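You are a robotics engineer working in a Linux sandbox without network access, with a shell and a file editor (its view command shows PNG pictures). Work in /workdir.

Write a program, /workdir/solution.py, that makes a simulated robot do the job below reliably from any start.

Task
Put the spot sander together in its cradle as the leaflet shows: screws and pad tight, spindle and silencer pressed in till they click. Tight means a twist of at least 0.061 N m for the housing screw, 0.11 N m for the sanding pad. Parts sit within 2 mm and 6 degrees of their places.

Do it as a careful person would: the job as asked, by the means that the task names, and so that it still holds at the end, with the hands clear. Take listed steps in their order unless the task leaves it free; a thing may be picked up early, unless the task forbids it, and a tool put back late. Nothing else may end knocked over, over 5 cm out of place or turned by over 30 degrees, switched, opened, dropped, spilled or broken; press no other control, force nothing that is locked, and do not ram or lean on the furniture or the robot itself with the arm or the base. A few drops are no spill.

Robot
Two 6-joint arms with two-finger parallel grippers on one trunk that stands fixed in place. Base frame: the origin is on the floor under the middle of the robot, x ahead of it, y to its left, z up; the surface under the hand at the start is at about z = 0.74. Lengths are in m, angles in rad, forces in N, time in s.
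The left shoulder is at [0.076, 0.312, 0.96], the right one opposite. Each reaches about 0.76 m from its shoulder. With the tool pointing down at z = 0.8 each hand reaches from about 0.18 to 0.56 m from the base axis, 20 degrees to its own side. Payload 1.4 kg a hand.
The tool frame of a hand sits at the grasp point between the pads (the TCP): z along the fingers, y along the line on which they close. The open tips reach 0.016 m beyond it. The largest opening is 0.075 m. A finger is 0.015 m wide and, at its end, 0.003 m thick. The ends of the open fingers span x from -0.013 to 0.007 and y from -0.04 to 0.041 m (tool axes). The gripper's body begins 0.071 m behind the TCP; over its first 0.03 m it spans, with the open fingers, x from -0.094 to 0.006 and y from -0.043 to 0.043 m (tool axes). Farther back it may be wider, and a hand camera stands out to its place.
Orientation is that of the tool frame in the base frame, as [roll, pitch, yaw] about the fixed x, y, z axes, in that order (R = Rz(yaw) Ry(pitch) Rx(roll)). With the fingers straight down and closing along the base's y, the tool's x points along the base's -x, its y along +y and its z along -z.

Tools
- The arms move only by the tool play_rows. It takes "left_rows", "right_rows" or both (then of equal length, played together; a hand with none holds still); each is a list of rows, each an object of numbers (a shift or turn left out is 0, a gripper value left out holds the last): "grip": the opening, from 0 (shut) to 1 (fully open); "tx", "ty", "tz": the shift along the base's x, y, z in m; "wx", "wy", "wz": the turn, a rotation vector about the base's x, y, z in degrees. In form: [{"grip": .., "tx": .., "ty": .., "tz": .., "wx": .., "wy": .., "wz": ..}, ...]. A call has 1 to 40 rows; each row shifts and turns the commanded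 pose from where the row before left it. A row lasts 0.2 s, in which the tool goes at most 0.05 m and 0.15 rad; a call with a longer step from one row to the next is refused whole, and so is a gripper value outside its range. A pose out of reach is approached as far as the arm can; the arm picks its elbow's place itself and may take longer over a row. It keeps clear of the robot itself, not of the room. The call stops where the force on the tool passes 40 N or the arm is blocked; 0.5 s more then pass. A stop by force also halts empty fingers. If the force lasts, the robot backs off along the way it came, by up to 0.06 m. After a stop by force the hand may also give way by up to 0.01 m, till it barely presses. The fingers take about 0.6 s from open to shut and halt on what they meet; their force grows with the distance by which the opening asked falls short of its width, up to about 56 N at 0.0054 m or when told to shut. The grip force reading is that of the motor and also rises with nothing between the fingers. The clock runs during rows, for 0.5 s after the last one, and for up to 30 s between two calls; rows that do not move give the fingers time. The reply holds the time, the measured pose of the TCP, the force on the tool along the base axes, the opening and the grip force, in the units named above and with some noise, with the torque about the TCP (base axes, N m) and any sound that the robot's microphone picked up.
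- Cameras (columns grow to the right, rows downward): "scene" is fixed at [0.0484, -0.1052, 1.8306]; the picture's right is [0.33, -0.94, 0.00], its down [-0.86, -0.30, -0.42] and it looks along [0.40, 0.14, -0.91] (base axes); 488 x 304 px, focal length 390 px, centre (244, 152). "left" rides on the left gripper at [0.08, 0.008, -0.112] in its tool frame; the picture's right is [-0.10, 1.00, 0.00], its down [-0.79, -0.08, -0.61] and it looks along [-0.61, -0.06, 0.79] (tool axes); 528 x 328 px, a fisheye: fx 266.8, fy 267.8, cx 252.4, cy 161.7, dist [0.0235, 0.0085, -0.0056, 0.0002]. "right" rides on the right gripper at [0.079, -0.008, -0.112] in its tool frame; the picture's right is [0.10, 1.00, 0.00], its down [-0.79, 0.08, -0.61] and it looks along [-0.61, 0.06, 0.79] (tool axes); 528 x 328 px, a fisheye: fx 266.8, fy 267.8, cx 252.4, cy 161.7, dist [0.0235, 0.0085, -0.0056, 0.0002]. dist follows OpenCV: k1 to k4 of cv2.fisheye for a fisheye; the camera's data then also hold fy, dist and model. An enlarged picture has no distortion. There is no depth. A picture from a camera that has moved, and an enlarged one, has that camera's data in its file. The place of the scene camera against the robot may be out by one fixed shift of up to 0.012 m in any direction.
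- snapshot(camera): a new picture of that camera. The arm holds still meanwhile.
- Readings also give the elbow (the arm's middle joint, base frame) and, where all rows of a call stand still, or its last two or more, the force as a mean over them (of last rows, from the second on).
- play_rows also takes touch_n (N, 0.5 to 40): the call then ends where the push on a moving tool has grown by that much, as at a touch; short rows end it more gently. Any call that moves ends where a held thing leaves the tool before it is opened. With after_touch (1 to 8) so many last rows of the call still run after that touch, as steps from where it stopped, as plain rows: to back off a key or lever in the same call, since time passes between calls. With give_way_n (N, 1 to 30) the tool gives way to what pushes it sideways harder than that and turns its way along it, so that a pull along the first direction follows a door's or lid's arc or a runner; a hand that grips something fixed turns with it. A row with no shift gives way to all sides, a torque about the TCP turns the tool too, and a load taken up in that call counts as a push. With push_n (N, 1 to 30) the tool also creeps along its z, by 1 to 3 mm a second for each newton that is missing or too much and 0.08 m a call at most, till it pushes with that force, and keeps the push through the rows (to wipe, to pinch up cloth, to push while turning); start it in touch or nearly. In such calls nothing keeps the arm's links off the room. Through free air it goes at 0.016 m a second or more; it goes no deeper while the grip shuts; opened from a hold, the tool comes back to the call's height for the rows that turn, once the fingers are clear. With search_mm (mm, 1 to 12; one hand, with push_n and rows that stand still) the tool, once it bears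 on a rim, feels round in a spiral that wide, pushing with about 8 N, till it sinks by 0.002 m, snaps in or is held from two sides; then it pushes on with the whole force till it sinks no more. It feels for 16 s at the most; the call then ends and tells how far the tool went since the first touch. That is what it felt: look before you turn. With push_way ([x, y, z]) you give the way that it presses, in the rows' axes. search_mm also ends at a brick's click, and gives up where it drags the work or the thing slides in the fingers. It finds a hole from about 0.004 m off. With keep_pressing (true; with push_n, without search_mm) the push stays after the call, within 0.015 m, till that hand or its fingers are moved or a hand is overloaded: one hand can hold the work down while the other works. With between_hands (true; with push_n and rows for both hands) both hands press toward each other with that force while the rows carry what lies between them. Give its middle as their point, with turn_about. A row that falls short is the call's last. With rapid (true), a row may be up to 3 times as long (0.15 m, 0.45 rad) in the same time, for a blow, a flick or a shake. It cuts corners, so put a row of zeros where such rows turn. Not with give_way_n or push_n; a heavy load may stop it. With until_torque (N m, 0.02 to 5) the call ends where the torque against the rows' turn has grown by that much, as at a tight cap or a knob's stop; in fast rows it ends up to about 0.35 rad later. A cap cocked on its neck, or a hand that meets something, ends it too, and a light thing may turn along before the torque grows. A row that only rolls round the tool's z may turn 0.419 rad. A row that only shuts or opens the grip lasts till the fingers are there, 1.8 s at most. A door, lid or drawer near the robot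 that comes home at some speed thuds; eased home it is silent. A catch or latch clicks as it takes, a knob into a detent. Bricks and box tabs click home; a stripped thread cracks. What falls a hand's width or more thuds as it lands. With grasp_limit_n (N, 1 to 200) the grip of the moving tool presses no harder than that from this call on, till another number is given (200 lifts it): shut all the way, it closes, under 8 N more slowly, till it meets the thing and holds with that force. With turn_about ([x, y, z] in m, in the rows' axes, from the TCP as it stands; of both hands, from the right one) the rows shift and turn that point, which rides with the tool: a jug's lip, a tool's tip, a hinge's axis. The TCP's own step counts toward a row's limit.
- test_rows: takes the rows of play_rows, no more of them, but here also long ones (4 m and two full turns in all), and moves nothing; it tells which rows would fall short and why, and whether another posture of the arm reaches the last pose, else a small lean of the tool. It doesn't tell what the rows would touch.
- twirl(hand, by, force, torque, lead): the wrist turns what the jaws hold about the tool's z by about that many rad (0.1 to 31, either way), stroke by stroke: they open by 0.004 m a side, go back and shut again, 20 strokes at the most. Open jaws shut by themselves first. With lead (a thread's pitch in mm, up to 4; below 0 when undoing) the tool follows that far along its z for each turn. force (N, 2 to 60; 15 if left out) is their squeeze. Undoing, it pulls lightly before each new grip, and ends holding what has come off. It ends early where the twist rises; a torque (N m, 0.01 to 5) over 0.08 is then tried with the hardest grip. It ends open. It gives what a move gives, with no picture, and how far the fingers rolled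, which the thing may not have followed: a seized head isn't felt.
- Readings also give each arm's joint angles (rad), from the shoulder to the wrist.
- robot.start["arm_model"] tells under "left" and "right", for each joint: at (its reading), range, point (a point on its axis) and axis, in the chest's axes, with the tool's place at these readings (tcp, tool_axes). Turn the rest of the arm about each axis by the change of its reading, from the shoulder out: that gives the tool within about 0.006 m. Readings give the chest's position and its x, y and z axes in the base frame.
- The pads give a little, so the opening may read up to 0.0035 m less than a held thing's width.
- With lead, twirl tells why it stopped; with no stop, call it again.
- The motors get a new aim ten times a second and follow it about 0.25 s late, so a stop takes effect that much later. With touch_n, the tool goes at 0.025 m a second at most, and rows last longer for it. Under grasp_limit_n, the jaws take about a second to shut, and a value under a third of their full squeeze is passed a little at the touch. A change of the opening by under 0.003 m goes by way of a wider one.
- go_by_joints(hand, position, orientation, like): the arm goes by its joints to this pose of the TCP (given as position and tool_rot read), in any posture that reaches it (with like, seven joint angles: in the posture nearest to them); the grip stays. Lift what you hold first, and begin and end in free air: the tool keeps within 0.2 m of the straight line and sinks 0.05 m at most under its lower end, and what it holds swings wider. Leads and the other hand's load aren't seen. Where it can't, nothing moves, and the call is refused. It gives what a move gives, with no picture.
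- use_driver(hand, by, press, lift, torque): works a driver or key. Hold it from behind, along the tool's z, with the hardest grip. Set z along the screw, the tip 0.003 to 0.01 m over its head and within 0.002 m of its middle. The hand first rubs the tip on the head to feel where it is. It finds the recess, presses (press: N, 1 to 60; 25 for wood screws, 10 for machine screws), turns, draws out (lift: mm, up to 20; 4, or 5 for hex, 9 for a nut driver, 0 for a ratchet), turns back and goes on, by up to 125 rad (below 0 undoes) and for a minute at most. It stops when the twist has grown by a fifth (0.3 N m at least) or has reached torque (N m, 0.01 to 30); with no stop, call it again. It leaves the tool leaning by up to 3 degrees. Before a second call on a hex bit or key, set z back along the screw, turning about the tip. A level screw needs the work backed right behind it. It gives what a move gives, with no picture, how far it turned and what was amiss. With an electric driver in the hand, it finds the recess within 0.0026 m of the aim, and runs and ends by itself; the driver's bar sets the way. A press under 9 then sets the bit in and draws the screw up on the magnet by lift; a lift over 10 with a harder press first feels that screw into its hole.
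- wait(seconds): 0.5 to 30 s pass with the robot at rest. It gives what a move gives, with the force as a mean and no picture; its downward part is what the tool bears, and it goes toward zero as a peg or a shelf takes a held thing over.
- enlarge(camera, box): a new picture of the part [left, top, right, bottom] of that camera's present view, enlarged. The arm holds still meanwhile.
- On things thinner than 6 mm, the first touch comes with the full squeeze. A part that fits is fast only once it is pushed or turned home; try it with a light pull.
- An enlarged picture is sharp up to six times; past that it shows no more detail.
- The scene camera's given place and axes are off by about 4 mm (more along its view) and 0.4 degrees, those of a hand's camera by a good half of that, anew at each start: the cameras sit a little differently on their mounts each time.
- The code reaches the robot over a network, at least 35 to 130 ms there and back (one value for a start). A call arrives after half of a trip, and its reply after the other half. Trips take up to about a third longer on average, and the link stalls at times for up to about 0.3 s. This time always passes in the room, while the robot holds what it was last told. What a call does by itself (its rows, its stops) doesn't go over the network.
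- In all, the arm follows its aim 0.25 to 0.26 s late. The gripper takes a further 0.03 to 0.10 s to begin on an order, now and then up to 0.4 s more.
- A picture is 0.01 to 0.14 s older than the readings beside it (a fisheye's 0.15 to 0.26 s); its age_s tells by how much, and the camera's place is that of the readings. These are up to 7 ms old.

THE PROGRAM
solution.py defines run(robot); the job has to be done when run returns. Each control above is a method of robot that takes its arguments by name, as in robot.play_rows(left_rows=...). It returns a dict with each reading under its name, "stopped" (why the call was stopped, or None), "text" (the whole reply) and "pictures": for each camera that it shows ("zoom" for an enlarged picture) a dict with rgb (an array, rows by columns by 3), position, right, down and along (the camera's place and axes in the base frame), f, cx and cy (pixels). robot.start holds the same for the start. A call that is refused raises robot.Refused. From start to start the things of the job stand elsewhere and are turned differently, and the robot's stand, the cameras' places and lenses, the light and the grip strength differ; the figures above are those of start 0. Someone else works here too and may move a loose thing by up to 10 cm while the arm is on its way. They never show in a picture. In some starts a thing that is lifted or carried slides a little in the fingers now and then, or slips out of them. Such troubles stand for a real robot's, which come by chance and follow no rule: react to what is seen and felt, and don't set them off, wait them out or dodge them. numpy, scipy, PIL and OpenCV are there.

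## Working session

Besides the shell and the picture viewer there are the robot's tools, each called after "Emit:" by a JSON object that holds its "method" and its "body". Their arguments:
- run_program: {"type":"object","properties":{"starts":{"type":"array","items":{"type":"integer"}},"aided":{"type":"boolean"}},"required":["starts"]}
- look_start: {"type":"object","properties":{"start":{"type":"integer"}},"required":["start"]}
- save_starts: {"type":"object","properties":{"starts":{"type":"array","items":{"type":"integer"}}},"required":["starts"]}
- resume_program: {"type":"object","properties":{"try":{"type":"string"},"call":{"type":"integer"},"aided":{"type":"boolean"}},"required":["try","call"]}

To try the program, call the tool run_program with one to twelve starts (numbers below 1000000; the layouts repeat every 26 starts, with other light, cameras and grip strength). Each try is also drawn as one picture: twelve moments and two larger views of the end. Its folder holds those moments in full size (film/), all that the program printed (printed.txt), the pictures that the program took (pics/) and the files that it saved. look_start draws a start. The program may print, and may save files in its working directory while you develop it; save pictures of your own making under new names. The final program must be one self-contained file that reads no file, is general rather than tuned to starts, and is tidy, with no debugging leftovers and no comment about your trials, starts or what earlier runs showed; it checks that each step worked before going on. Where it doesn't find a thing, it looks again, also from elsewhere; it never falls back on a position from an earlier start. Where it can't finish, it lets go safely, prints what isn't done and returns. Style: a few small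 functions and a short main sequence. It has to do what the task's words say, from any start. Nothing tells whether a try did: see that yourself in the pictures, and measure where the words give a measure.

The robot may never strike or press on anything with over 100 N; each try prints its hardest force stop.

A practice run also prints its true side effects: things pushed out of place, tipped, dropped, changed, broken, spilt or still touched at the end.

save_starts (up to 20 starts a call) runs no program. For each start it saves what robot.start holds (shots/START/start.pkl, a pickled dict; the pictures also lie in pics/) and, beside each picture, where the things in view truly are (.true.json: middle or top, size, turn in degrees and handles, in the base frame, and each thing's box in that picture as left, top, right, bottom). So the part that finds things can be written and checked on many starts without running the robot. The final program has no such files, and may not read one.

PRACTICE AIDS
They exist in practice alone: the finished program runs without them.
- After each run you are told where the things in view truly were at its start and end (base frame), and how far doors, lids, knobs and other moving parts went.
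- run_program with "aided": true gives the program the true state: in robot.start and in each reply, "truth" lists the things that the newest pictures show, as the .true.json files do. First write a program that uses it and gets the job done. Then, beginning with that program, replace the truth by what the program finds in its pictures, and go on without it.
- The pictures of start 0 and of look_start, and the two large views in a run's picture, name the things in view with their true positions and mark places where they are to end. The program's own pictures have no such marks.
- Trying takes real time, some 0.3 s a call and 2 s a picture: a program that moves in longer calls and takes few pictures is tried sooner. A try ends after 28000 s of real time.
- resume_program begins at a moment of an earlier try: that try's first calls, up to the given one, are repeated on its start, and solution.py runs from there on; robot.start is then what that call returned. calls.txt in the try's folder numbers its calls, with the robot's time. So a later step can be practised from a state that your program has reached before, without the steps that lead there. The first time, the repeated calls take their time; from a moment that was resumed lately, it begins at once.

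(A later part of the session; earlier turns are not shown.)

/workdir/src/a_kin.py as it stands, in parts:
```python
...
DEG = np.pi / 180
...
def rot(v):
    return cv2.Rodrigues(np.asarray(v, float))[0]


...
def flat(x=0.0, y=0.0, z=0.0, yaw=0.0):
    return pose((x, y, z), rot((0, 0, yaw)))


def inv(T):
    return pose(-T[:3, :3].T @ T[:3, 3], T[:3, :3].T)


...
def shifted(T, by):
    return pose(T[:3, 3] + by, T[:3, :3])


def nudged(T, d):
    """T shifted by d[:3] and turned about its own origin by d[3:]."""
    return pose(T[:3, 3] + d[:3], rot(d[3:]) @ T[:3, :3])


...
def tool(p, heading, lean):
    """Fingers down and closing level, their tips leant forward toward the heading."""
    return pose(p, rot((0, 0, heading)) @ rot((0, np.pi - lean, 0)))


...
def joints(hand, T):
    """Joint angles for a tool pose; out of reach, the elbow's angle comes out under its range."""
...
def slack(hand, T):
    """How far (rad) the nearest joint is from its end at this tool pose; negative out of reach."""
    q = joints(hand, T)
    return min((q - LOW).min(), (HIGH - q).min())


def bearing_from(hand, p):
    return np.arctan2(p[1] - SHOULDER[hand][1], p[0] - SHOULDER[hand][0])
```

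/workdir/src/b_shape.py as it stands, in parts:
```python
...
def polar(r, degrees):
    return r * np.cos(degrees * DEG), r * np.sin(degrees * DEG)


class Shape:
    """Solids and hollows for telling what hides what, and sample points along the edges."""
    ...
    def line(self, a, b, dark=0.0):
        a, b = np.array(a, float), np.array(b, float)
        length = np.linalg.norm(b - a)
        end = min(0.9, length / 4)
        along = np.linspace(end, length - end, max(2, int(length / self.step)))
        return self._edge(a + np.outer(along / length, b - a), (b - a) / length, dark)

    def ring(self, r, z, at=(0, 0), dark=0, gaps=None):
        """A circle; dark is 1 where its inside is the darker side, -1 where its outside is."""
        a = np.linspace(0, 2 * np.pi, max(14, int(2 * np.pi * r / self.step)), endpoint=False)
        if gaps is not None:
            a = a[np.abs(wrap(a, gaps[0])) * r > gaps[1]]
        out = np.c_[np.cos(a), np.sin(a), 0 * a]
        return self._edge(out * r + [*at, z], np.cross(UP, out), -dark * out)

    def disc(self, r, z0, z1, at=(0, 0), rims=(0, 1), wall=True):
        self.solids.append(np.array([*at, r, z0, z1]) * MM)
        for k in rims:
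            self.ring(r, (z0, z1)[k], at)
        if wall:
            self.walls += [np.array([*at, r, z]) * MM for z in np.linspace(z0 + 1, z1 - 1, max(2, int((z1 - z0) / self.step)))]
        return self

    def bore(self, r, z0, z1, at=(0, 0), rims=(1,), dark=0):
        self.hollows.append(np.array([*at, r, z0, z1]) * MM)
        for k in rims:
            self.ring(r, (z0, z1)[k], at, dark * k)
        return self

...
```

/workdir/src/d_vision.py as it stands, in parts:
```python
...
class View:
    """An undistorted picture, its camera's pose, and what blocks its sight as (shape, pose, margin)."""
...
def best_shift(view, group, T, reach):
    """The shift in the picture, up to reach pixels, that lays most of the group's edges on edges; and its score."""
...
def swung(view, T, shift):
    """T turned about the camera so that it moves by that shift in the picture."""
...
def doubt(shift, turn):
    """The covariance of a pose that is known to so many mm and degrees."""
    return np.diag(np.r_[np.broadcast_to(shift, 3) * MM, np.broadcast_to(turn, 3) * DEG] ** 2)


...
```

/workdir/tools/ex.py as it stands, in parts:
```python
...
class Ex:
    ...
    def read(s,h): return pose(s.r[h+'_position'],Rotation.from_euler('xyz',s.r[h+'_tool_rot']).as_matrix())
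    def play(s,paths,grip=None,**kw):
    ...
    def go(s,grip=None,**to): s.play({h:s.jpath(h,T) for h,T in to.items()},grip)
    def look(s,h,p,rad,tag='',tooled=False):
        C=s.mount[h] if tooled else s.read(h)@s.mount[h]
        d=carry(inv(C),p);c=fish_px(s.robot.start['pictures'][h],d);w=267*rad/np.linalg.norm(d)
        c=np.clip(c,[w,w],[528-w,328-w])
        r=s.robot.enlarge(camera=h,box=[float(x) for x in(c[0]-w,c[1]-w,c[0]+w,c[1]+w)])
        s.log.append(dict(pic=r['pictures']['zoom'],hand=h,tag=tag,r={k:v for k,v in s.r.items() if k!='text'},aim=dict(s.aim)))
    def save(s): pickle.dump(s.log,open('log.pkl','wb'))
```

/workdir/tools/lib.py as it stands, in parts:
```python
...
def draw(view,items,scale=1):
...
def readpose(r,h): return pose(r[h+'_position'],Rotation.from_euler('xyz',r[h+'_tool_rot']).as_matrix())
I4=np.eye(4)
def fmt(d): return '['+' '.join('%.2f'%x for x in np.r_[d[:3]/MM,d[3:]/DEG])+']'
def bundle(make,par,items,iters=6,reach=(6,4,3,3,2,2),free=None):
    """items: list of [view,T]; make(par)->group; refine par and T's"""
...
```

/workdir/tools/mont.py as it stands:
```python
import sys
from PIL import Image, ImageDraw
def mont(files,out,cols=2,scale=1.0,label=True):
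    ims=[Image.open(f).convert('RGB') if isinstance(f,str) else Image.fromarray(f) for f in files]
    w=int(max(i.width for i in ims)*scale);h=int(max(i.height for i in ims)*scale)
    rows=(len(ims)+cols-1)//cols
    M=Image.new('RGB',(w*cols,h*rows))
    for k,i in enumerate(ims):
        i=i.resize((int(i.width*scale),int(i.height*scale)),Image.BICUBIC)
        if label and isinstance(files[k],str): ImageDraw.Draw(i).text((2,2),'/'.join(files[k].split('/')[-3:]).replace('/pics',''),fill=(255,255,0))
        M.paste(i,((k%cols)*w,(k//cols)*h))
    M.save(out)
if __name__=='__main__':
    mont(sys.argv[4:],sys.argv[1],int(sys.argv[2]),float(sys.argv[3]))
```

View /workdir/v/a.png

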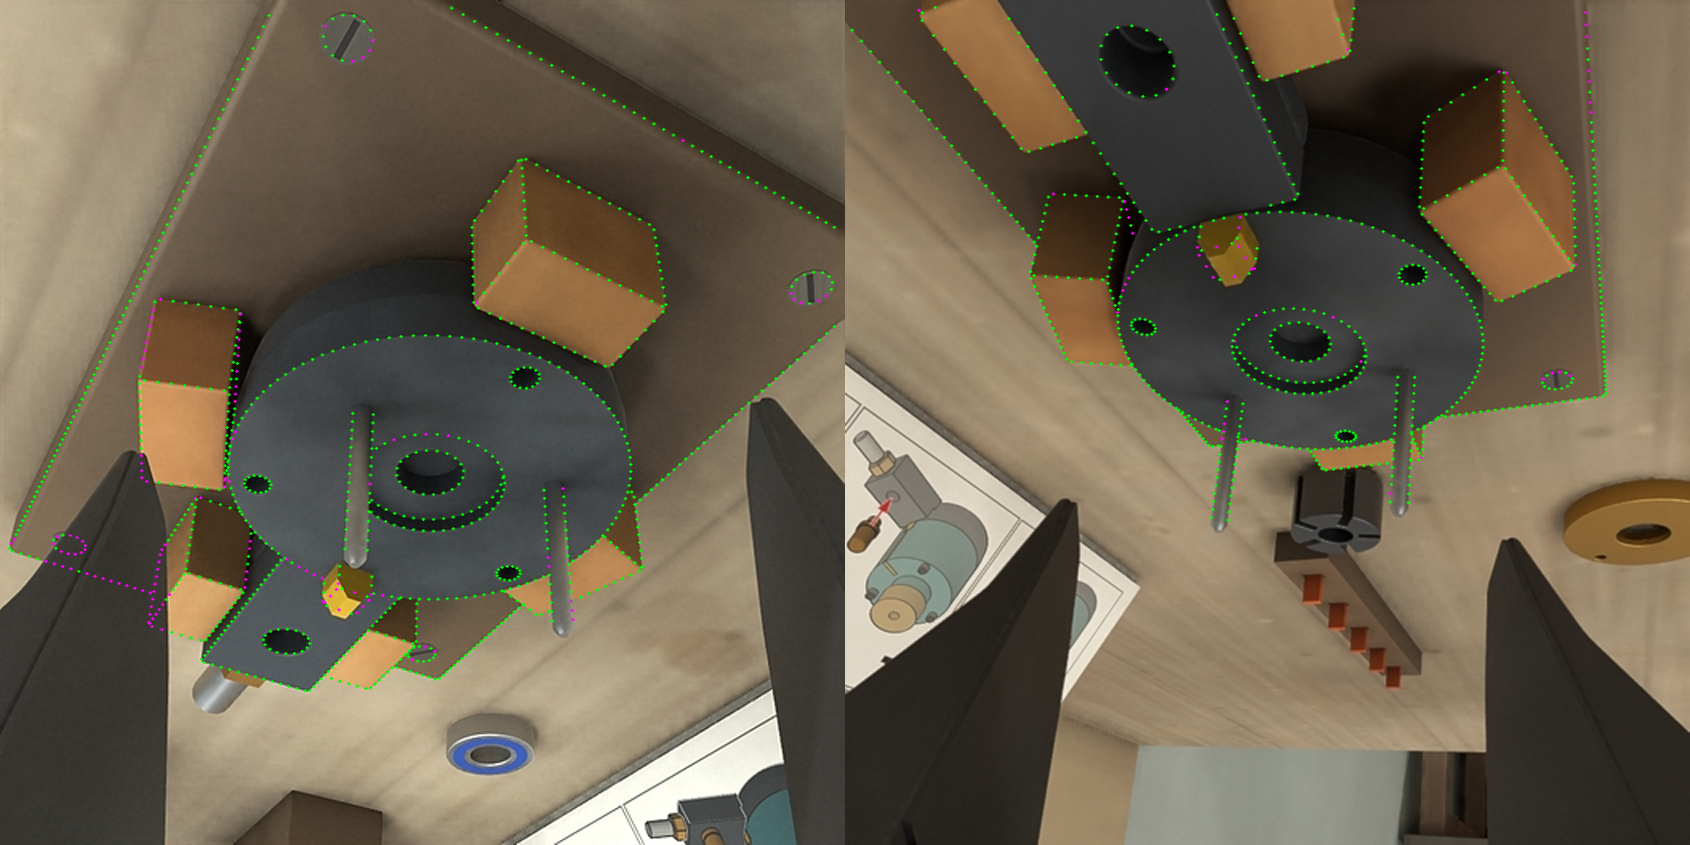

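```bash
cd /workdir; cat > src/c_models.py <<'E'


def cradle_shape():
    s = Shape(2.5).box((119.5, 169.6), 0, 11.1, (0, -15), edges='t')
    for side in (-1, 1):
        s.ring(3.9, 12.4, (48 * side, 58.2)).ring(3.9, 12.4, (48 * side, -88.4))
        s.box((13.7, 23.8), 12.5, 33.7, (21.63 * side, -68.05))
    for a in (90, 200, 340):
        s.box((15.74, 27.8), 12.5, 33.7, polar(46.65, a), a)
    return s


def head_shape():
    s = Shape(2.0).disc(38, 12, 38, rims=(1,), wall=False).bore(14.2, 35, 38, rims=(0, 1)).bore(6.45, 20, 35)
    for a in (90, 210, 330):
        s.bore(2.5, 20, 38, polar(32.8, a), dark=1)
    for a in (30, 150):
        s.disc(1.8, 38, 70, polar(23.5, a), rims=())
    s.box((28, 46.8), 12, 36.6, (0, -60.5), edges='t').bore(5.26, 20, 36.6, (0, -66.05), dark=1)
    return s.box((7.5, 7.2), 38, 45, (0, -34.5), edges='')


CRADLE, HEAD = cradle_shape(), head_shape()
E
cat > tools/an1.py <<'E'
exec(open('tools/lib.py').read())
from scipy.optimize import least_squares
g=[(CRADLE,I4),(HEAD,I4)]
out={}
for st,y in((0,.01),(1,-.04),(3,.01),(10,.01)):
    L=[x for x in pickle.load(open(f'runs/004_start{st}/log.pkl','rb')) if x.get('tag') in('cradle','step')]
    B=flat(.51,y,.74);D=[]
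    for x in L:
        v=View(x['pic']);sh,sc=best_shift(v,g,B,110);T=swung(v,B,sh)
        f=fit([v],g,T,doubt(10,5),(14,10,8,5,3,2))
        if f.match<.75: print('bad',st,x['hand'],x['tag'],f.match,sh,sc);continue
        h=x['hand'];R=readpose(x['r'],h);M=inv(R)@v.T
        D.append(dict(h=h,tag=x['tag'],C=B@inv(f.T)@v.T,R=R,M=M,aim=x['aim'][h],F=x['r'][h+'_contact_force'],tq=x['r'][h+'_ft_torque']))
    out[st]=D
pickle.dump(out,open('v/an1.pkl','wb'))
E
python3 tools/an1.py; cat > tools/an2.py <<'E'
exec(open('tools/lib.py').read())
from scipy.optimize import least_squares
out=pickle.load(open('v/an1.pkl','rb'))
for st,D in out.items():
  for h in('left','right'):
    E=[d for d in D if d['h']==h]
    M=E[0]['M']
    def dq(d,m): return joints(h,d['C']@inv(nudged(M,m)))-joints(h,d['R'])
    def res(m):
        X=np.array([dq(d,m) for d in E]);return np.r_[((X-X.mean(0))/.003).ravel(),m[:3]/.002,m[3:]/.004]
    m=least_squares(res,np.zeros(6)).x
    X=np.array([dq(d,m) for d in E])
    print(st,h,'mount',fmt(m),'mean dq mrad',X.mean(0)*1e3,'sd',X.std(0)*1e3)
    if st==1 and h=='left':
        for d,x in zip(E,X):
            print(d['tag'][:2],'true-read',(1e3*x).round(0),' read-aim',(1e3*(joints(h,d['R'])-joints(h,d['aim']))).round(0),'tcp-aim',((d['C']@inv(M))[:3,3]-d['aim'][:3,3])*1e3)
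E
python3 tools/an2.py
```

```text
bad 1 left cradle 0.37399428757225944 [ 0. 40.] 0.21001492
0 left mount [-2.22 -0.34 4.76 0.07 0.04 0.01] mean dq mrad [ 11.59 -28.29  39.99 -14.94 -19.87  -3.57] sd [2.5  1.99 3.76 6.46 2.19 3.5 ]
0 right mount [-3.19 1.36 11.25 0.20 0.49 -0.03] mean dq mrad [ 15.61 -50.44  52.78 -20.25 -33.13   8.43] sd [ 4.84  6.12  7.49 12.61  5.71 10.39]
1 left mount [-2.96 0.11 -4.44 0.36 0.24 -0.01] mean dq mrad [ 12.22  38.39 -44.85  72.88  22.03 -44.88] sd [2.56 1.44 2.65 2.42 2.   2.56]
cr true-read [ 21.  38. -43.  76.  20. -43.]  read-aim [  3.   5. -15.  13.   2.   3.] tcp-aim [ 1.14 16.65 -5.15]
cr true-read [ 13.  37. -48.  79.  22. -45.]  read-aim [  1.  -0. -16.   9.  -1.  -0.] tcp-aim [ 0.39 10.7  -0.23]
cr true-read [ 16.  37. -45.  73.  20. -45.]  read-aim [ -2.   2. -22.  27.   2.  -3.] tcp-aim [-0.94 11.67 -2.97]
cr true-read [ 13.  43. -50.  70.  13. -38.]  read-aim [ 4.  5.  1. -2. -6.  8.] tcp-aim [ 0.61 10.9  -9.41]
cr true-read [ 16.  41. -52.  73.  19. -37.]  read-aim [-0. -0. -6. -0. -2.  2.] tcp-aim [ 0.49 10.19 -0.66]
cr true-read [ 13.  39. -46.  71.  22. -36.]  read-aim [ 3.  6.  5. -5. -5.  2.] tcp-aim [ 0.23 11.56 -6.2 ]
cr true-read [ 12.  40. -43.  80.  20. -51.]  read-aim [ -2.  10. -12.  14.   2.  -3.] tcp-aim [ -3.13   9.78 -14.17]
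st true-read [ 12.  36. -40.  68.  23. -46.]  read-aim [-3. -8. 10. -3. -1. -0.] tcp-aim [-4.04  9.9  -4.94]
st true-read [  9.  37. -45.  74.  23. -46.]  read-aim [-3. -8.  8. -6. -0. -2.] tcp-aim [-4.07  8.52 -3.93]
st true-read [  8.  38. -44.  72.  24. -47.]  read-aim [-3. -8.  8. -3. -0. -0.] tcp-aim [-4.5   8.57 -4.38]
st true-read [ 12.  38. -46.  73.  23. -46.]  read-aim [-4.  2. -6.  3. -1.  0.] tcp-aim [-2.27  8.56 -5.13]
st true-read [ 11.  40. -46.  74.  23. -46.]  read-aim [-1.  8. -8.  6. -2.  2.] tcp-aim [-2.72 10.37 -8.83]
st true-read [ 13.  40. -47.  75.  22. -45.]  read-aim [-1.  8. -8.  8. -1.  4.] tcp-aim [-2.23 11.41 -8.99]
st true-read [ 15.  41. -50.  77.  21. -45.]  read-aim [ 0.  7. -1.  3. -2.  4.] tcp-aim [-1.77 12.51 -9.32]
st true-read [ 17.  40. -44.  73.  20. -44.]  read-aim [ 1.  9. -6.  6. -2.  5.] tcp-aim [ -1.15  13.33 -10.04]
st true-read [ 15.  38. -43.  72.  21. -45.]  read-aim [  2.  12. -10.   8.  -2.   4.] tcp-aim [ -1.    13.1  -10.02]
st true-read [ 13.  37. -40.  71.  23. -45.]  read-aim [ 1.  6. -3.  6. -3.  3.] tcp-aim [-2.59 12.8  -9.12]
st true-read [ 12.  38. -43.  72.  24. -47.]  read-aim [ 0. -1. -1.  1. -3.  2.] tcp-aim [-1.8  10.74 -5.2 ]
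st true-read [ 15.  36. -42.  71.  22. -45.]  read-aim [-5. -2. -1.  2.  0. -1.] tcp-aim [-2.51  9.8  -4.34]
st true-read [ 10.  38. -43.  71.  21. -45.]  read-aim [ -3.   3. -13.   9.   2.  -2.] tcp-aim [-2.23  7.7  -4.4 ]
st true-read [  9.  39. -47.  75.  24. -47.]  read-aim [-3.  7. -6.  6.  2. -0.] tcp-aim [-3.55  9.17 -8.3 ]
st true-read [  9.  39. -47.  75.  25. -47.]  read-aim [-4. 11. -7.  4.  2. -1.] tcp-aim [-4.02  8.52 -9.85]
st true-read [ 11.  37. -43.  72.  23. -45.]  read-aim [-2.  7.  0.  3.  2. -1.] tcp-aim [ -4.23  10.75 -10.1 ]
st true-read [ 13.  37. -43.  71.  24. -46.]  read-aim [-1.  2. -2.  4. -0.  3.] tcp-aim [-2.28 11.33 -6.72]
st true-read [ 14.  38. -44.  72.  23. -44.]  read-aim [ 1. -4.  1.  2. -1.  4.] tcp-aim [-1.15 12.47 -4.63]
st true-read [ 15.  39. -45.  73.  22. -45.]  read-aim [ 2. -7.  3.  0. -2.  4.] tcp-aim [-0.38 13.03 -3.69]
st true-read [ 15.  38. -45.  73.  23. -45.]  read-aim [ 5. -4. -2.  2. -4.  8.] tcp-aim [ 1.05 13.96 -3.77]
st true-read [ 15.  38. -45.  73.  21. -44.]  read-aim [ 3. -3. -2.  2. -3.  6.] tcp-aim [ 0.42 12.94 -3.97]
st true-read [ 14.  38. -44.  72.  21. -44.]  read-aim [  1.   3. -13.   7.  -1.   3.] tcp-aim [ 0.44 10.88 -4.  ]
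st true-read [ 10.  39. -46.  71.  24. -46.]  read-aim [  2.   8. -19.  13.  -3.   2.] tcp-aim [-0.09  9.3  -4.68]
st true-read [ 11.  40. -45.  71.  21. -45.]  read-aim [ -2.  10. -14.  15.   1.  -1.] tcp-aim [-3.08  9.55 -8.33]
st true-read [ 11.  40. -47.  74.  21. -45.]  read-aim [-3.  5. -4.  4.  2. -2.] tcp-aim [-3.14  9.58 -7.92]
st true-read [ 11.  40. -44.  71.  21. -45.]  read-aim [-3.  6. -2.  3.  2. -2.] tcp-aim [-3.39  9.79 -9.96]
st true-read [ 11.  37. -41.  70.  21. -45.]  read-aim [-3. 11. -4.  4.  2. -2.] tcp-aim [ -3.73  10.06 -10.63]
st true-read [ 11.  38. -45.  73.  22. -45.]  read-aim [-3.  7. -5.  7.  1. -2.] tcp-aim [-3.7  10.06 -8.57]
st true-read [ 10.  39. -50.  77.  23. -45.]  read-aim [-2.  4. -4.  4.  0. -1.] tcp-aim [-2.67  9.36 -6.29]
st true-read [ 10.  38. -43.  72.  23. -45.]  read-aim [-2.  4. -5.  7.  0. -1.] tcp-aim [-3.39  9.92 -6.85]
st true-read [ 10.  39. -47.  75.  23. -46.]  read-aim [-1.  1. -3.  6. -0. -0.] tcp-aim [-3.3   9.9  -5.72]
st true-read [ 10.  39. -46.  74.  22. -45.]  read-aim [-1. -2. -0.  7.  1. -1.] tcp-aim [-3.87 10.33 -5.77]
st true-read [ 10.  38. -44.  73.  24. -47.]  read-aim [-1. -2. -5.  9. -1.  1.] tcp-aim [-3.18  9.85 -3.86]
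st true-read [  9.  37. -42.  71.  23. -46.]  read-aim [-1.  1. -3.  6. -0.  0.] tcp-aim [-3.28  9.97 -5.9 ]
st true-read [ 10.  37. -42.  71.  24. -47.]  read-aim [-1.  3. -7.  5. -1.  1.] tcp-aim [-2.45  9.37 -5.73]
st true-read [ 10.  37. -42.  71.  24. -47.]  read-aim [-1.  4. -4.  1. -1.  1.] tcp-aim [-2.71  9.6  -7.39]
1 right mount [-0.20 0.87 4.56 0.05 0.28 -0.02] mean dq mrad [ 16.63 -25.71  34.87 -22.66 -40.44  -0.42] sd [2.03 2.58 2.47 5.27 2.6  5.5 ]
3 left mount [-3.70 0.44 0.41 0.20 -0.05 -0.02] mean dq mrad [  5.9   33.51 -50.73  83.72  32.12 -19.05] sd [2.36 2.21 3.12 5.31 2.24 3.93]
3 right mount [-3.21 -1.54 10.57 -0.38 0.31 0.05] mean dq mrad [  2.4   -1.42 -15.67  66.37 -36.15 -16.37] sd [ 6.9   7.36  6.72 12.76  9.06 15.05]
10 left mount [-1.42 -0.45 6.53 -0.11 0.10 0.01] mean dq mrad [-21.2  -48.95  49.79 -28.09  44.23 -55.06] sd [3.13 2.81 4.71 6.51 3.25 4.63]
10 right mount [-2.20 2.89 9.62 0.30 0.38 -0.08] mean dq mrad [ 27.86 -52.56  65.72 -52.97 -47.09 -22.35] sd [ 4.46  4.68  6.52  7.29  3.49 10.55]
```

```bash
cd /workdir
cat > tools/e3.py <<'E'
def run(robot):
    e=Ex(robot);tr={}
    for x in robot.start['truth']: tr.setdefault(x['name'],[]).append(np.array(x['centre']))
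    o=max(tr['housing screw'],key=lambda c:c[1]);C=np.array([o[0]+.025,o[1]+.2,.74])
    def at(h,p,psi,lean0,d):
        hd=bearing_from(h,p)+psi*DEG
        for lean in range(lean0,50,5):
            T=tool((0,0,0),hd,lean*DEG);cam=T@e.mount[h]
            T[:3,3]=p-d*(cam[:3,:3]@[0,-np.sin(10*DEG),np.cos(10*DEG)])-cam[:3,3]
            T[2,3]=max(T[2,3],p[2]+.055,.825 if h=='left' else .85)
            if slack(h,T)>.08: return T
        return T
    jobs={'left':[],'right':[]}
    for n,ps in tr.items():
        if n in('housing screw','exhaust silencer','tee handle hex key','rotor vane','sander head','sanding pad'): continue
        for p in ps: jobs['left' if p[1]>-.05 else 'right'].append((n,p,.045 if n in('motor housing','sander spindle') else .036))
    jobs['left']+=[('vrack',C+[.06,.24,.015],.085),('vane',C+[.06,.206,.015],.03)]
    jobs['right']+=[('srack',C+[-.025,-.28,.04],.11),('screw',C+[-.025,-.232,.055],.045),('sil',C+[-.025,-.302,.05],.03),('pad',C+[.08,-.245,.05],.09)]
    for k in range(max(map(len,jobs.values()))):
        for psi,lean in((-45,0),(0,25),(45,0)):
            hs=[h for h in jobs if k<len(jobs[h])]
            for h in hs:
                n,p,rad=jobs[h][k];T=at(h,p,psi,lean,.19)
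                if n=='pad': T[2,3]=max(T[2,3],.91)
                if psi==-45:
                    U=shifted(T,[0,0,.06]);U=U if slack(h,U)>0 else T
                    e.go(**{h:U})
                e.go(**{h:T});e.look(h,p,rad+.008,n);e.log[-1]['p']=p
                if psi==45: e.go(**{h:tool((.33,.3 if h=='left' else -.3,.93),0,10*DEG)})
    e.go(left=tool((.36,.3,.93),0,20*DEG),right=tool((.36,-.3,.93),0,20*DEG))
    for hd in (0,40,80):
        e.go(right=tool((.40,-.02,.86),hd*DEG,25*DEG),left=tool((.36,.10,.87),-80*DEG,35*DEG))
        for g in(1,.1):
            e.play({'right':[e.aim['right']]},grip=g)
            e.look('left',e.read('right')[:3,3]+[0,0,.02],.09,'hand')
    e.save()
E
cat src/a_kin.py tools/ex.py tools/e3.py > solution.py
```

```text
(no output)
```

Emit:
{"method": "run_program", "body": {"starts": [0,10], "aided": true}}

```text
start 0: the program ran to its end; ended at 145 s after 128 calls; force stops 0; side effects: none; picture: runs/005_start0/film.png
truly, at the start (base frame, m): ball bearing middle [0.324, 0.17, 0.744], turned 142.0 degrees; ball bearing middle [0.562, -0.151, 0.744], turned -36.0 degrees; bronze end plate middle [0.512, 0.108, 0.744], turned -149.0 degrees; slotted rotor middle [0.586, 0.084, 0.751], turned -70.0 degrees; motor cylinder middle [0.67, 0.258, 0.75], turned -108.0 degrees; grey end plate middle [0.382, -0.239, 0.744], turned 5.0 degrees; motor housing middle [0.578, -0.467, 0.768], turned 14.0 degrees; housing screw middle [0.485, -0.19, 0.777], turned -90.0 degrees; housing screw middle [0.485, -0.222, 0.777], turned -90.0 degrees; housing screw middle [0.485, -0.254, 0.777], turned -90.0 degrees; sander spindle middle [0.351, -0.112, 0.754], turned 113.0 degrees; exhaust silencer middle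 [0.485, -0.292, 0.79], turned -90.0 degrees; sanding pad middle [0.59, -0.235, 0.789], turned -90.0 degrees; tee handle hex key middle [0.589, -0.333, 0.806], turned -90.0 degrees
truly, at the end (base frame, m): ball bearing middle [0.324, 0.17, 0.744], turned 142.0 degrees; ball bearing middle [0.562, -0.151, 0.744], turned -36.0 degrees; bronze end plate middle [0.512, 0.108, 0.744], turned -149.0 degrees; slotted rotor middle [0.586, 0.084, 0.751], turned -70.0 degrees; motor cylinder middle [0.67, 0.258, 0.75], turned -108.0 degrees; rotor vane middle [0.57, 0.182, 0.757], turned 0.0 degrees; grey end plate middle [0.382, -0.239, 0.744], turned 5.0 degrees; motor housing middle [0.578, -0.467, 0.768], turned 14.0 degrees; housing screw middle [0.485, -0.19, 0.777], turned -90.0 degrees; housing screw middle [0.485, -0.222, 0.777], turned -90.0 degrees; housing screw middle [0.485, -0.254, 0.777], turned -90.0 degrees; sander spindle middle [0.351, -0.112, 0.754], turned 113.0 degrees; exhaust silencer middle [0.485, -0.292, 0.79], turned -90.0 degrees; sanding pad middle [0.59, -0.235, 0.789], turned -90.0 degrees; sander head middle [0.51, -0.029, 0.782], turned -90.0 degrees; leaflet middle [0.768, -0.049, 0.873], turned -91.0 degrees
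unreach right [ 0.57161644 -0.22128366  0.91      ] -0.10202699950782085
unreach right [ 0.57161644 -0.22128366  0.91      ] -0.10202699950782085
unreach right [ 0.57628366 -0.25338356  0.91      ] -0.10761173027642917

start 10: the program ran to its end; ended at 143 s after 128 calls; force stops 0; side effects: none; picture: runs/005_start10/film.png
truly, at the start (base frame, m): ball bearing middle [0.442, 0.221, 0.744], turned -161.0 degrees; ball bearing middle [0.451, 0.112, 0.744], turned -165.0 degrees; bronze end plate middle [0.451, 0.295, 0.744], turned 17.0 degrees; slotted rotor middle [0.483, 0.37, 0.751], turned -119.0 degrees; motor cylinder middle [0.363, 0.126, 0.75], turned -137.0 degrees; rotor vane middle [0.57, 0.318, 0.757], turned 0.0 degrees; rotor vane middle [0.57, 0.284, 0.757], turned 0.0 degrees; rotor vane middle [0.57, 0.25, 0.757], turned 0.0 degrees; grey end plate middle [0.356, -0.314, 0.744], turned -139.0 degrees; motor housing middle [0.542, -0.43, 0.768], turned -9.0 degrees; housing screw middle [0.485, -0.19, 0.777], turned -90.0 degrees; housing screw middle [0.485, -0.222, 0.777], turned -90.0 degrees; housing screw middle [0.485, -0.254, 0.777], turned -90.0 degrees; sander spindle middle [0.382, -0.16, 0.754], turned 99.0 degrees; exhaust silencer middle [0.485, -0.292, 0.79], turned -90.0 degrees; sanding pad middle [0.59, -0.235, 0.789], turned -90.0 degrees
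truly, at the end (base frame, m): ball bearing middle [0.442, 0.221, 0.744], turned -161.0 degrees; ball bearing middle [0.451, 0.112, 0.744], turned -165.0 degrees; bronze end plate middle [0.451, 0.295, 0.744], turned 17.0 degrees; slotted rotor middle [0.483, 0.37, 0.751], turned -119.0 degrees; motor cylinder middle [0.363, 0.126, 0.75], turned -137.0 degrees; rotor vane middle [0.57, 0.216, 0.757], turned 0.0 degrees; rotor vane middle [0.57, 0.182, 0.757], turned 0.0 degrees; grey end plate middle [0.356, -0.314, 0.744], turned -139.0 degrees; motor housing middle [0.542, -0.43, 0.768], turned -9.0 degrees; housing screw middle [0.485, -0.19, 0.777], turned -90.0 degrees; housing screw middle [0.485, -0.222, 0.777], turned -90.0 degrees; housing screw middle [0.485, -0.254, 0.777], turned -90.0 degrees; sander spindle middle [0.382, -0.16, 0.754], turned 99.0 degrees; exhaust silencer middle [0.485, -0.292, 0.79], turned -90.0 degrees; sanding pad middle [0.59, -0.235, 0.789], turned -90.0 degrees; sander head middle [0.51, -0.029, 0.782], turned -90.0 degrees
unreach right [ 0.57211882 -0.22211123  0.91      ] -0.10453697762621611
unreach right [ 0.57211882 -0.22211123  0.91      ] -0.10453697762621611
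unreach right [ 0.57711123 -0.25288118  0.91      ] -0.11385560437284775
```

```bash
cd /workdir; cat > tools/v1.py <<'E'
import sys,pickle;sys.path[:0]=['src','tools']
from mont import mont
L=pickle.load(open('runs/005_start10/log.pkl','rb'))
P=[x for x in L if 'pic' in x]
print([(i,x['tag'][:8]) for i,x in enumerate(P)][::3])
def sel(t,k): return [x for x in P if x['tag']==t][k]['pic']['rgb']
mont([sel('ball bearing',1),sel('slotted rotor',0),sel('slotted rotor',1),sel('motor cylinder',0),sel('grey end plate',0),sel('motor housing',1),sel('sander spindle',0),sel('sander spindle',2),sel('vane',0),sel('screw',0),sel('sil',1),sel('srack',1)],'v/a.png',4,.9)
mont([sel('hand',k) for k in range(6)],'v/b.png',3,1)
E
python3 tools/v1.py
```

```text
[(0, 'ball bea'), (3, 'grey end'), (6, 'ball bea'), (9, 'motor ho'), (12, 'bronze e'), (15, 'sander s'), (18, 'slotted '), (21, 'srack'), (24, 'motor cy'), (27, 'screw'), (30, 'vrack'), (33, 'sil'), (36, 'vane'), (39, 'pad'), (42, 'hand'), (45, 'hand')]
```

View /workdir/v/a.png

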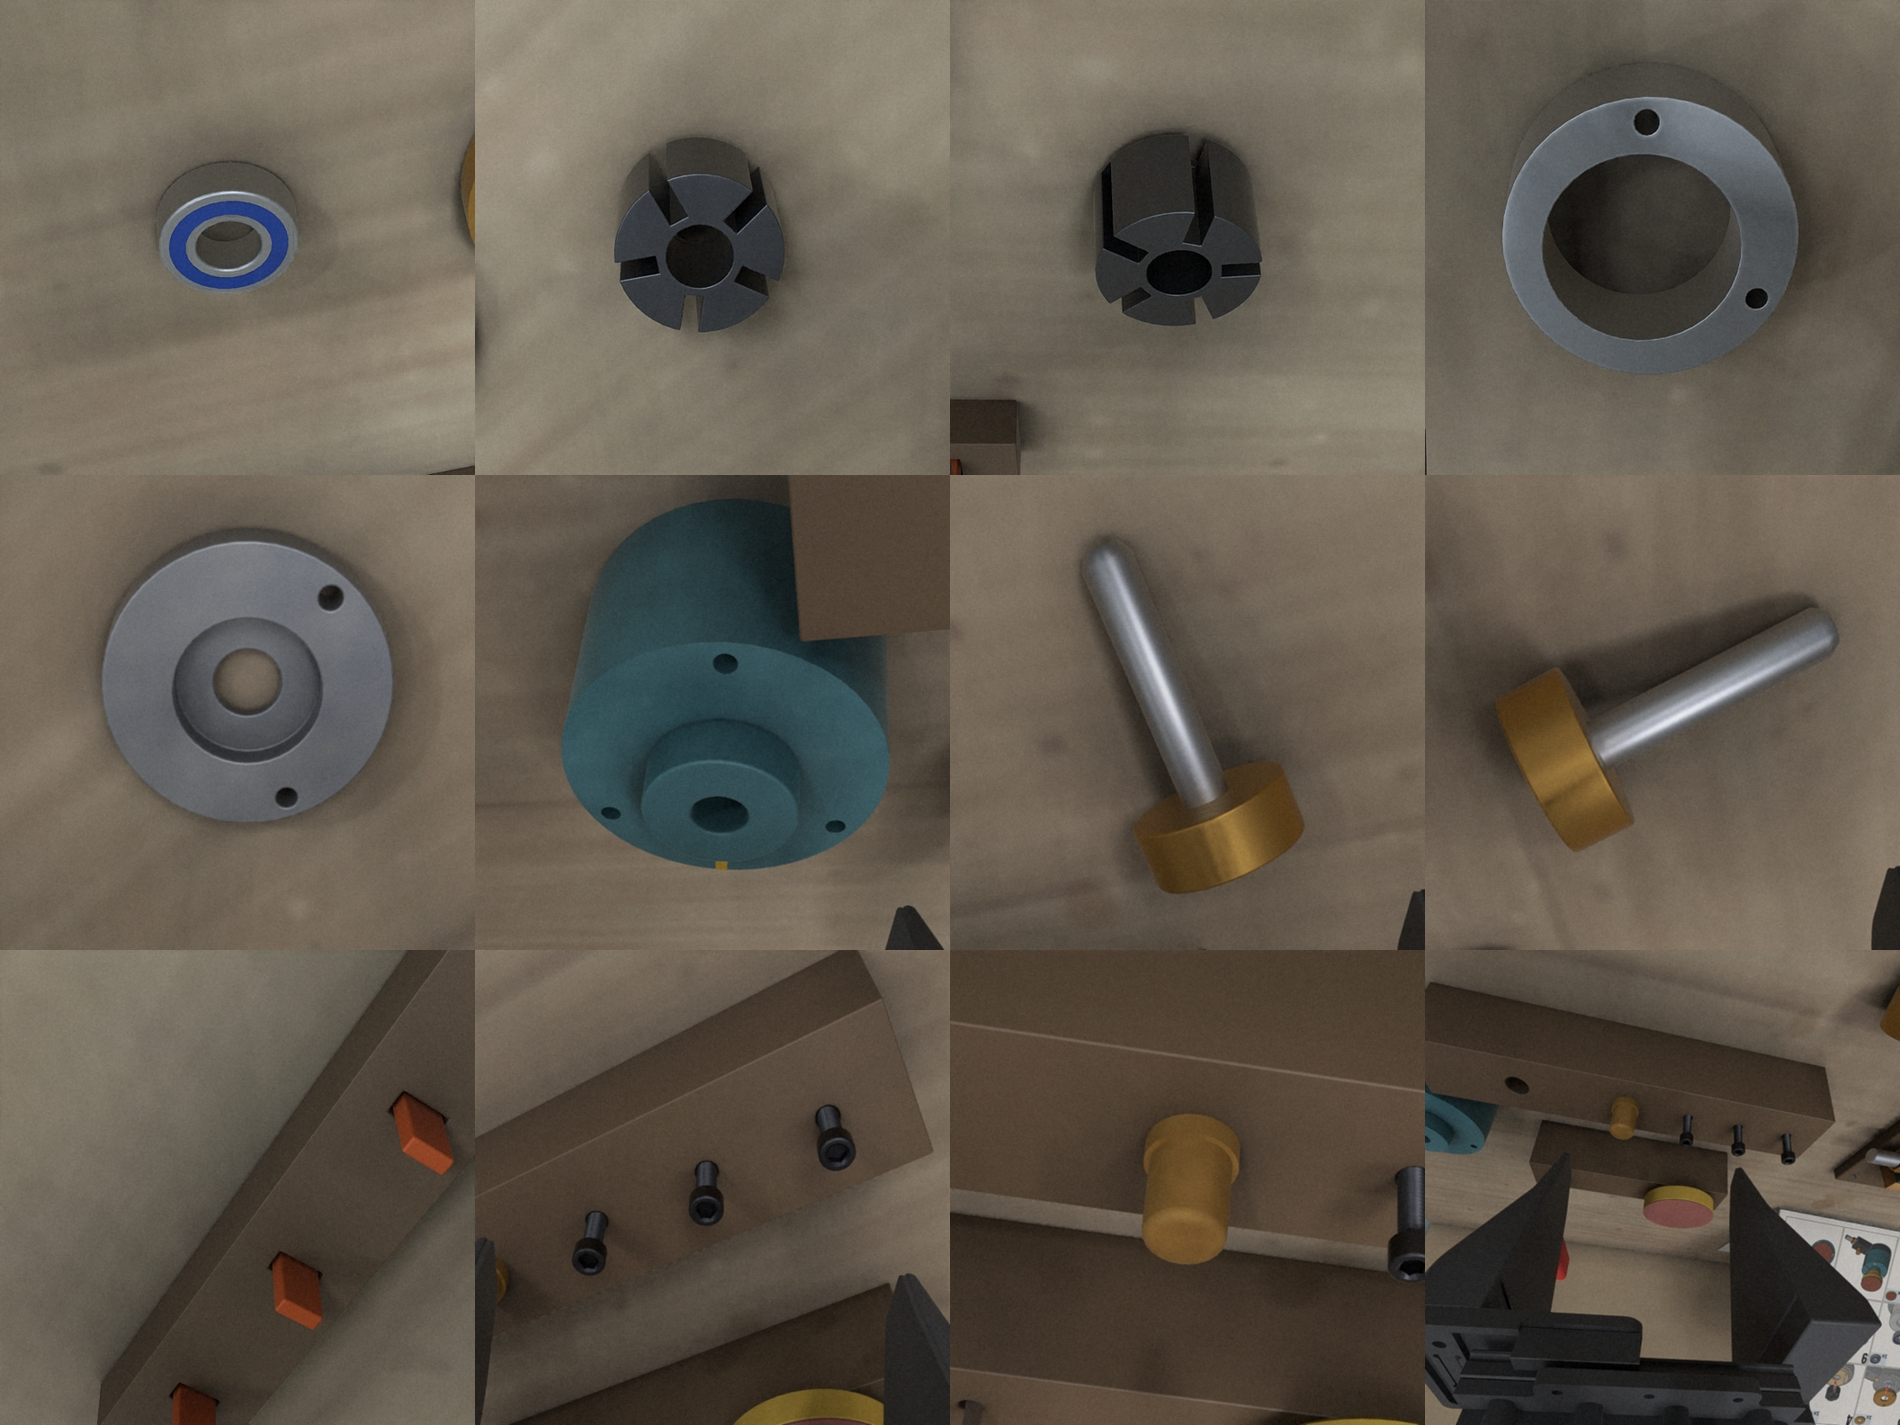

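View /workdir/v/b.png

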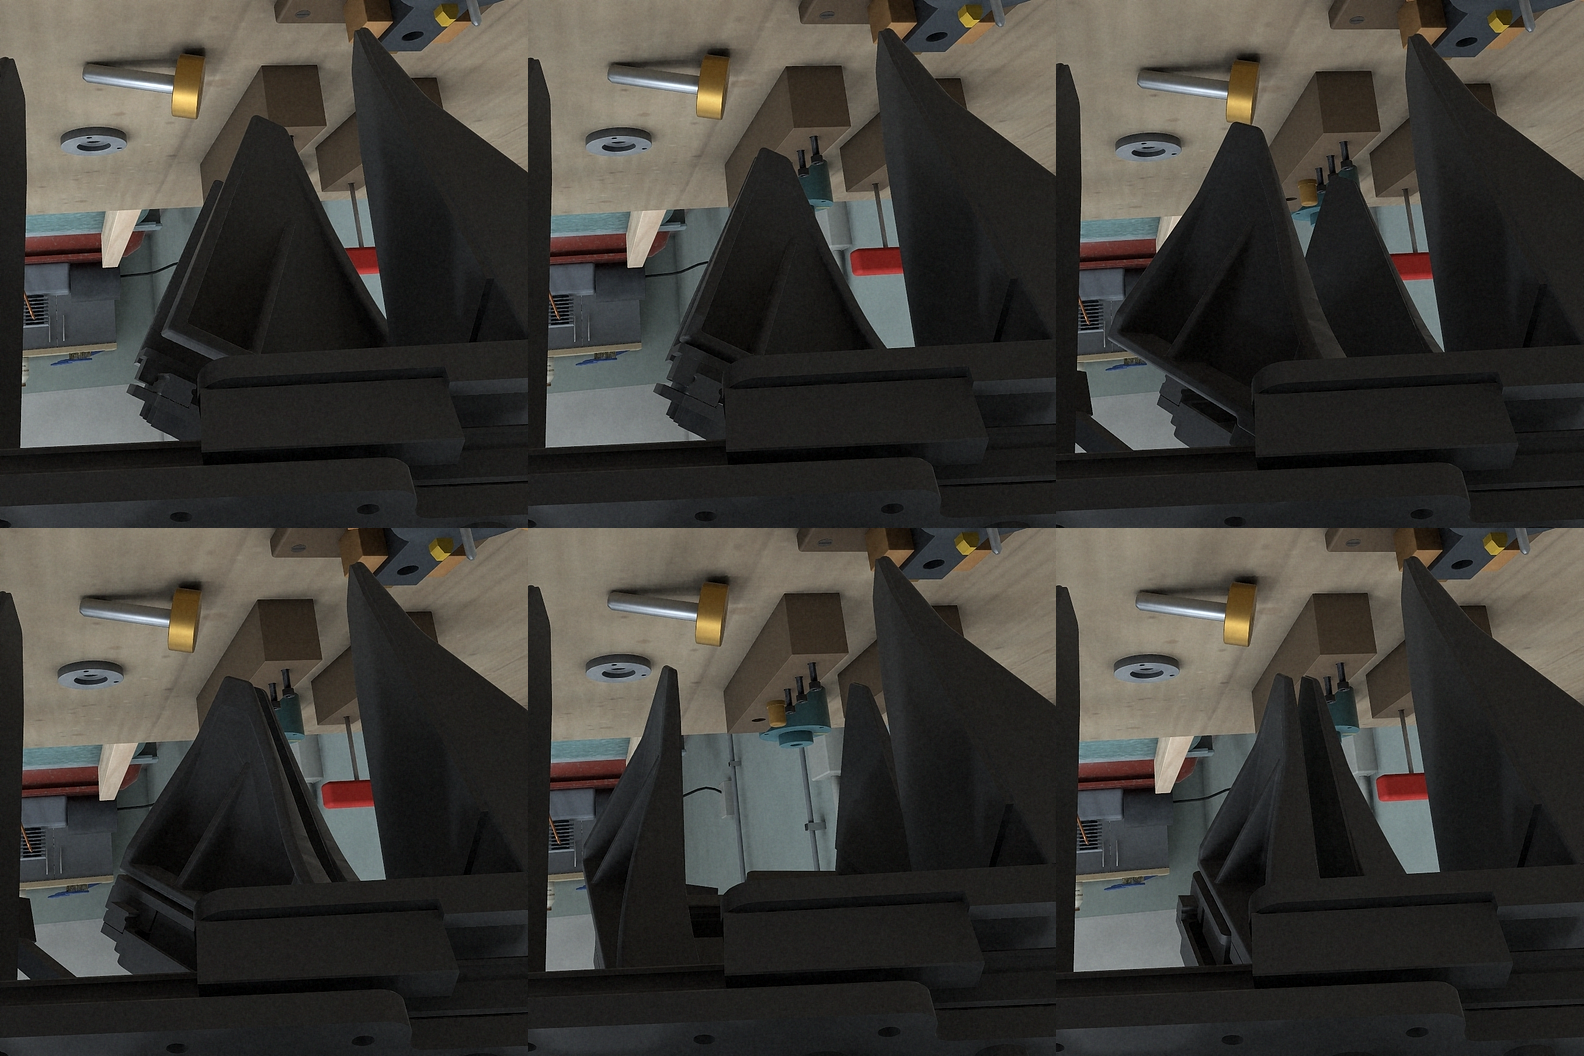

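```bash
cd /workdir; cat > tools/pf.py <<'E'
exec(open('tools/lib.py').read())
def holes(s,p,h):
    for a in(30,150): s.bore(p['hr'],0,h,polar(p['hc'],a),dark=1)
    return s
def bearing(p): return Shape(1).disc(p['R'],0,p['H']).bore(p['r'],0,p['H'],rims=(0,1)).ring(p['o'],p['H'],dark=1).ring(p['i'],p['H'],dark=-1)
def bronze(p): return holes(Shape().disc(p['R'],0,p['H']).bore(p['r'],0,p['H']),p,p['H'])
def grey(p): return holes(Shape().disc(p['R'],0,p['H']).bore(p['r'],p['z'],p['H'],rims=(0,1)).bore(p['c'],0,p['z']),p,p['H'])
def cyl(p): return holes(Shape().disc(p['R'],0,p['H']).bore(p['r'],0,p['H'],(p['ex'],p['ey']),rims=(0,1)),p,p['H'])
def rotor(p):
    s=Shape(1).disc(p['R'],p['z'],p['H'],rims=()).bore(p['r'],0,p['H'],dark=1)
    for z in(p['z'],p['H']): s.ring(p['R'],z,gaps=(72*DEG,2.4))
    for k in range(5):
        R=rot((0,0,72*k*DEG));w=p['w'];o=np.sqrt(p['R']**2-w*w)
        s.box((17-p['i'],2*w),0,p['H'],polar((17+p['i'])/2,72*k),72*k,edges='',hollow=True)
        for sd in(-1,1):
            s.line(R@[p['i'],sd*w,p['H']],R@[o,sd*w,p['H']],R@[0,-sd,0]).line(R@[o,sd*w,p['z']],R@[o,sd*w,p['H']],R@[0,-sd,0])
        s.line(R@[p['i'],-w,p['H']],R@[p['i'],w,p['H']],R@[1,0,0])
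    return s
def housing(p):
    s=Shape(2).disc(p['R'],0,p['H']).disc(p['b'],p['H'],p['T']).bore(p['r'],0,p['T'],dark=1)
    for a in(90,210,330): s.bore(p['hr'],0,p['H'],polar(p['hc'],a),dark=1)
    for sd in(-1,1): s.line((sd*p['w'],-19,p['H']+.1),(sd*p['w'],-37.5,p['H']+.1),(sd,0,0))
    return s
def spindle(p): return Shape().disc(p['r'],6,p['z'],rims=(1,)).disc(p['R'],p['z'],p['H']).bore(p['hr'],66,p['H'],(p['ex'],p['ey']),dark=1)
M={'ball bearing':(bearing,dict(R=14.,H=8.01,r=6.3,o=11.7,i=8.3),-90),
'bronze end plate':(bronze,dict(R=28.,H=8.01,r=9.2,hr=2.3,hc=23.5),90),
'grey end plate':(grey,dict(R=28.,H=8.01,r=14.3,z=5.01,c=6.5,hr=2.3,hc=23.5),90),
'motor cylinder':(cyl,dict(R=28.,H=20.01,r=18.7,ex=0,ey=-2.,hr=2.3,hc=23.5),90),
'slotted rotor':(rotor,dict(R=16.,H=22.01,z=2.3,r=6.3,w=1.8,i=8.2),0),
'motor housing':(housing,dict(R=38.,H=46.01,T=56.01,b=17.5,r=6.5,hr=2.6,hc=32.8,w=1.5),90)}
ims=[]
for n,(mk,par,dy) in M.items():
    items=[]
    for st in(0,10):
        tr=[x for f in glob.glob(f'shots/{st}/pics/*.true.json') for x in json.load(open(f))['things'] if x['name']==n]
        for x in pickle.load(open(f'runs/005_start{st}/log.pkl','rb')):
            if x.get('tag')!=n: continue
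            t=min(tr,key=lambda t:np.linalg.norm(t['centre']-x['p']))
            T=flat(*t['centre'][:2],.74,(t['yaw']+dy)*DEG);v=View(x['pic']);g=[(mk(par),I4)]
            best=None
            for dz in(-.012,0,.012):
                T1=shifted(T,dz*v.T[:3,2]);sh,sc=best_shift(v,g,T1,140);f=fit([v],g,swung(v,T1,sh),doubt(10,5),(14,10,8,5,3,2))
                if best is None or f.match>best.match: best=f
            items.append([v,best.T,best.match])
    print(n,np.array([i[2] for i in items]))
    items=[i[:2] for i in items if i[2]>.4]
    p=bundle(lambda p:[(mk(p),I4)],par,items,6,(8,6,4,3,2,2),free=[k for k in par if k not in('R',)])
    ims.append(draw(items[1][0],[([(mk(p),I4)],items[1][1])]))
mont(ims,'v/a.png',3,1.1)
E
python3 tools/pf.py
```

```text
ball bearing [0.65 0.66 0.7  0.67 0.7  0.67 0.61 0.69 0.62 0.63 0.71 0.65]
H=8.01(0.04) r=6.62(0.01) o=11.94(0.01) i=8.59(4.47)
bronze end plate [0.83 0.82 0.84 0.75 0.8  0.79]
H=8.16(0.05) r=9.51(0.02) hr=2.24(0.02) hc=23.59(0.02)
grey end plate [0.69 0.72 0.66 0.69 0.74 0.64]
H=8.25(0.05) r=14.53(0.01) z=3.23(0.06) c=6.80(0.02) hr=2.23(0.02) hc=23.67(0.02)
motor cylinder [0.83 0.8  0.79 0.75 0.78 0.81]
H=19.74(0.03) r=18.86(4.47) ex=-0.01(0.02) ey=-2.02(0.02) hr=2.17(0.02) hc=23.56(0.03)
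slotted rotor [0.79 0.81 0.75 0.73 0.81 0.74]
H=22.24(3.16) z=2.07(3.16) r=6.33(0.01) w=1.78(0.01) i=8.14(0.02)
motor housing [0.61 0.59 0.62 0.62 0.58 0.64]
H=43.90(0.08) T=55.51(0.10) b=17.99(0.02) r=6.63(0.03) hr=2.44(0.02) hc=32.81(0.03) w=1.62(0.04)
```

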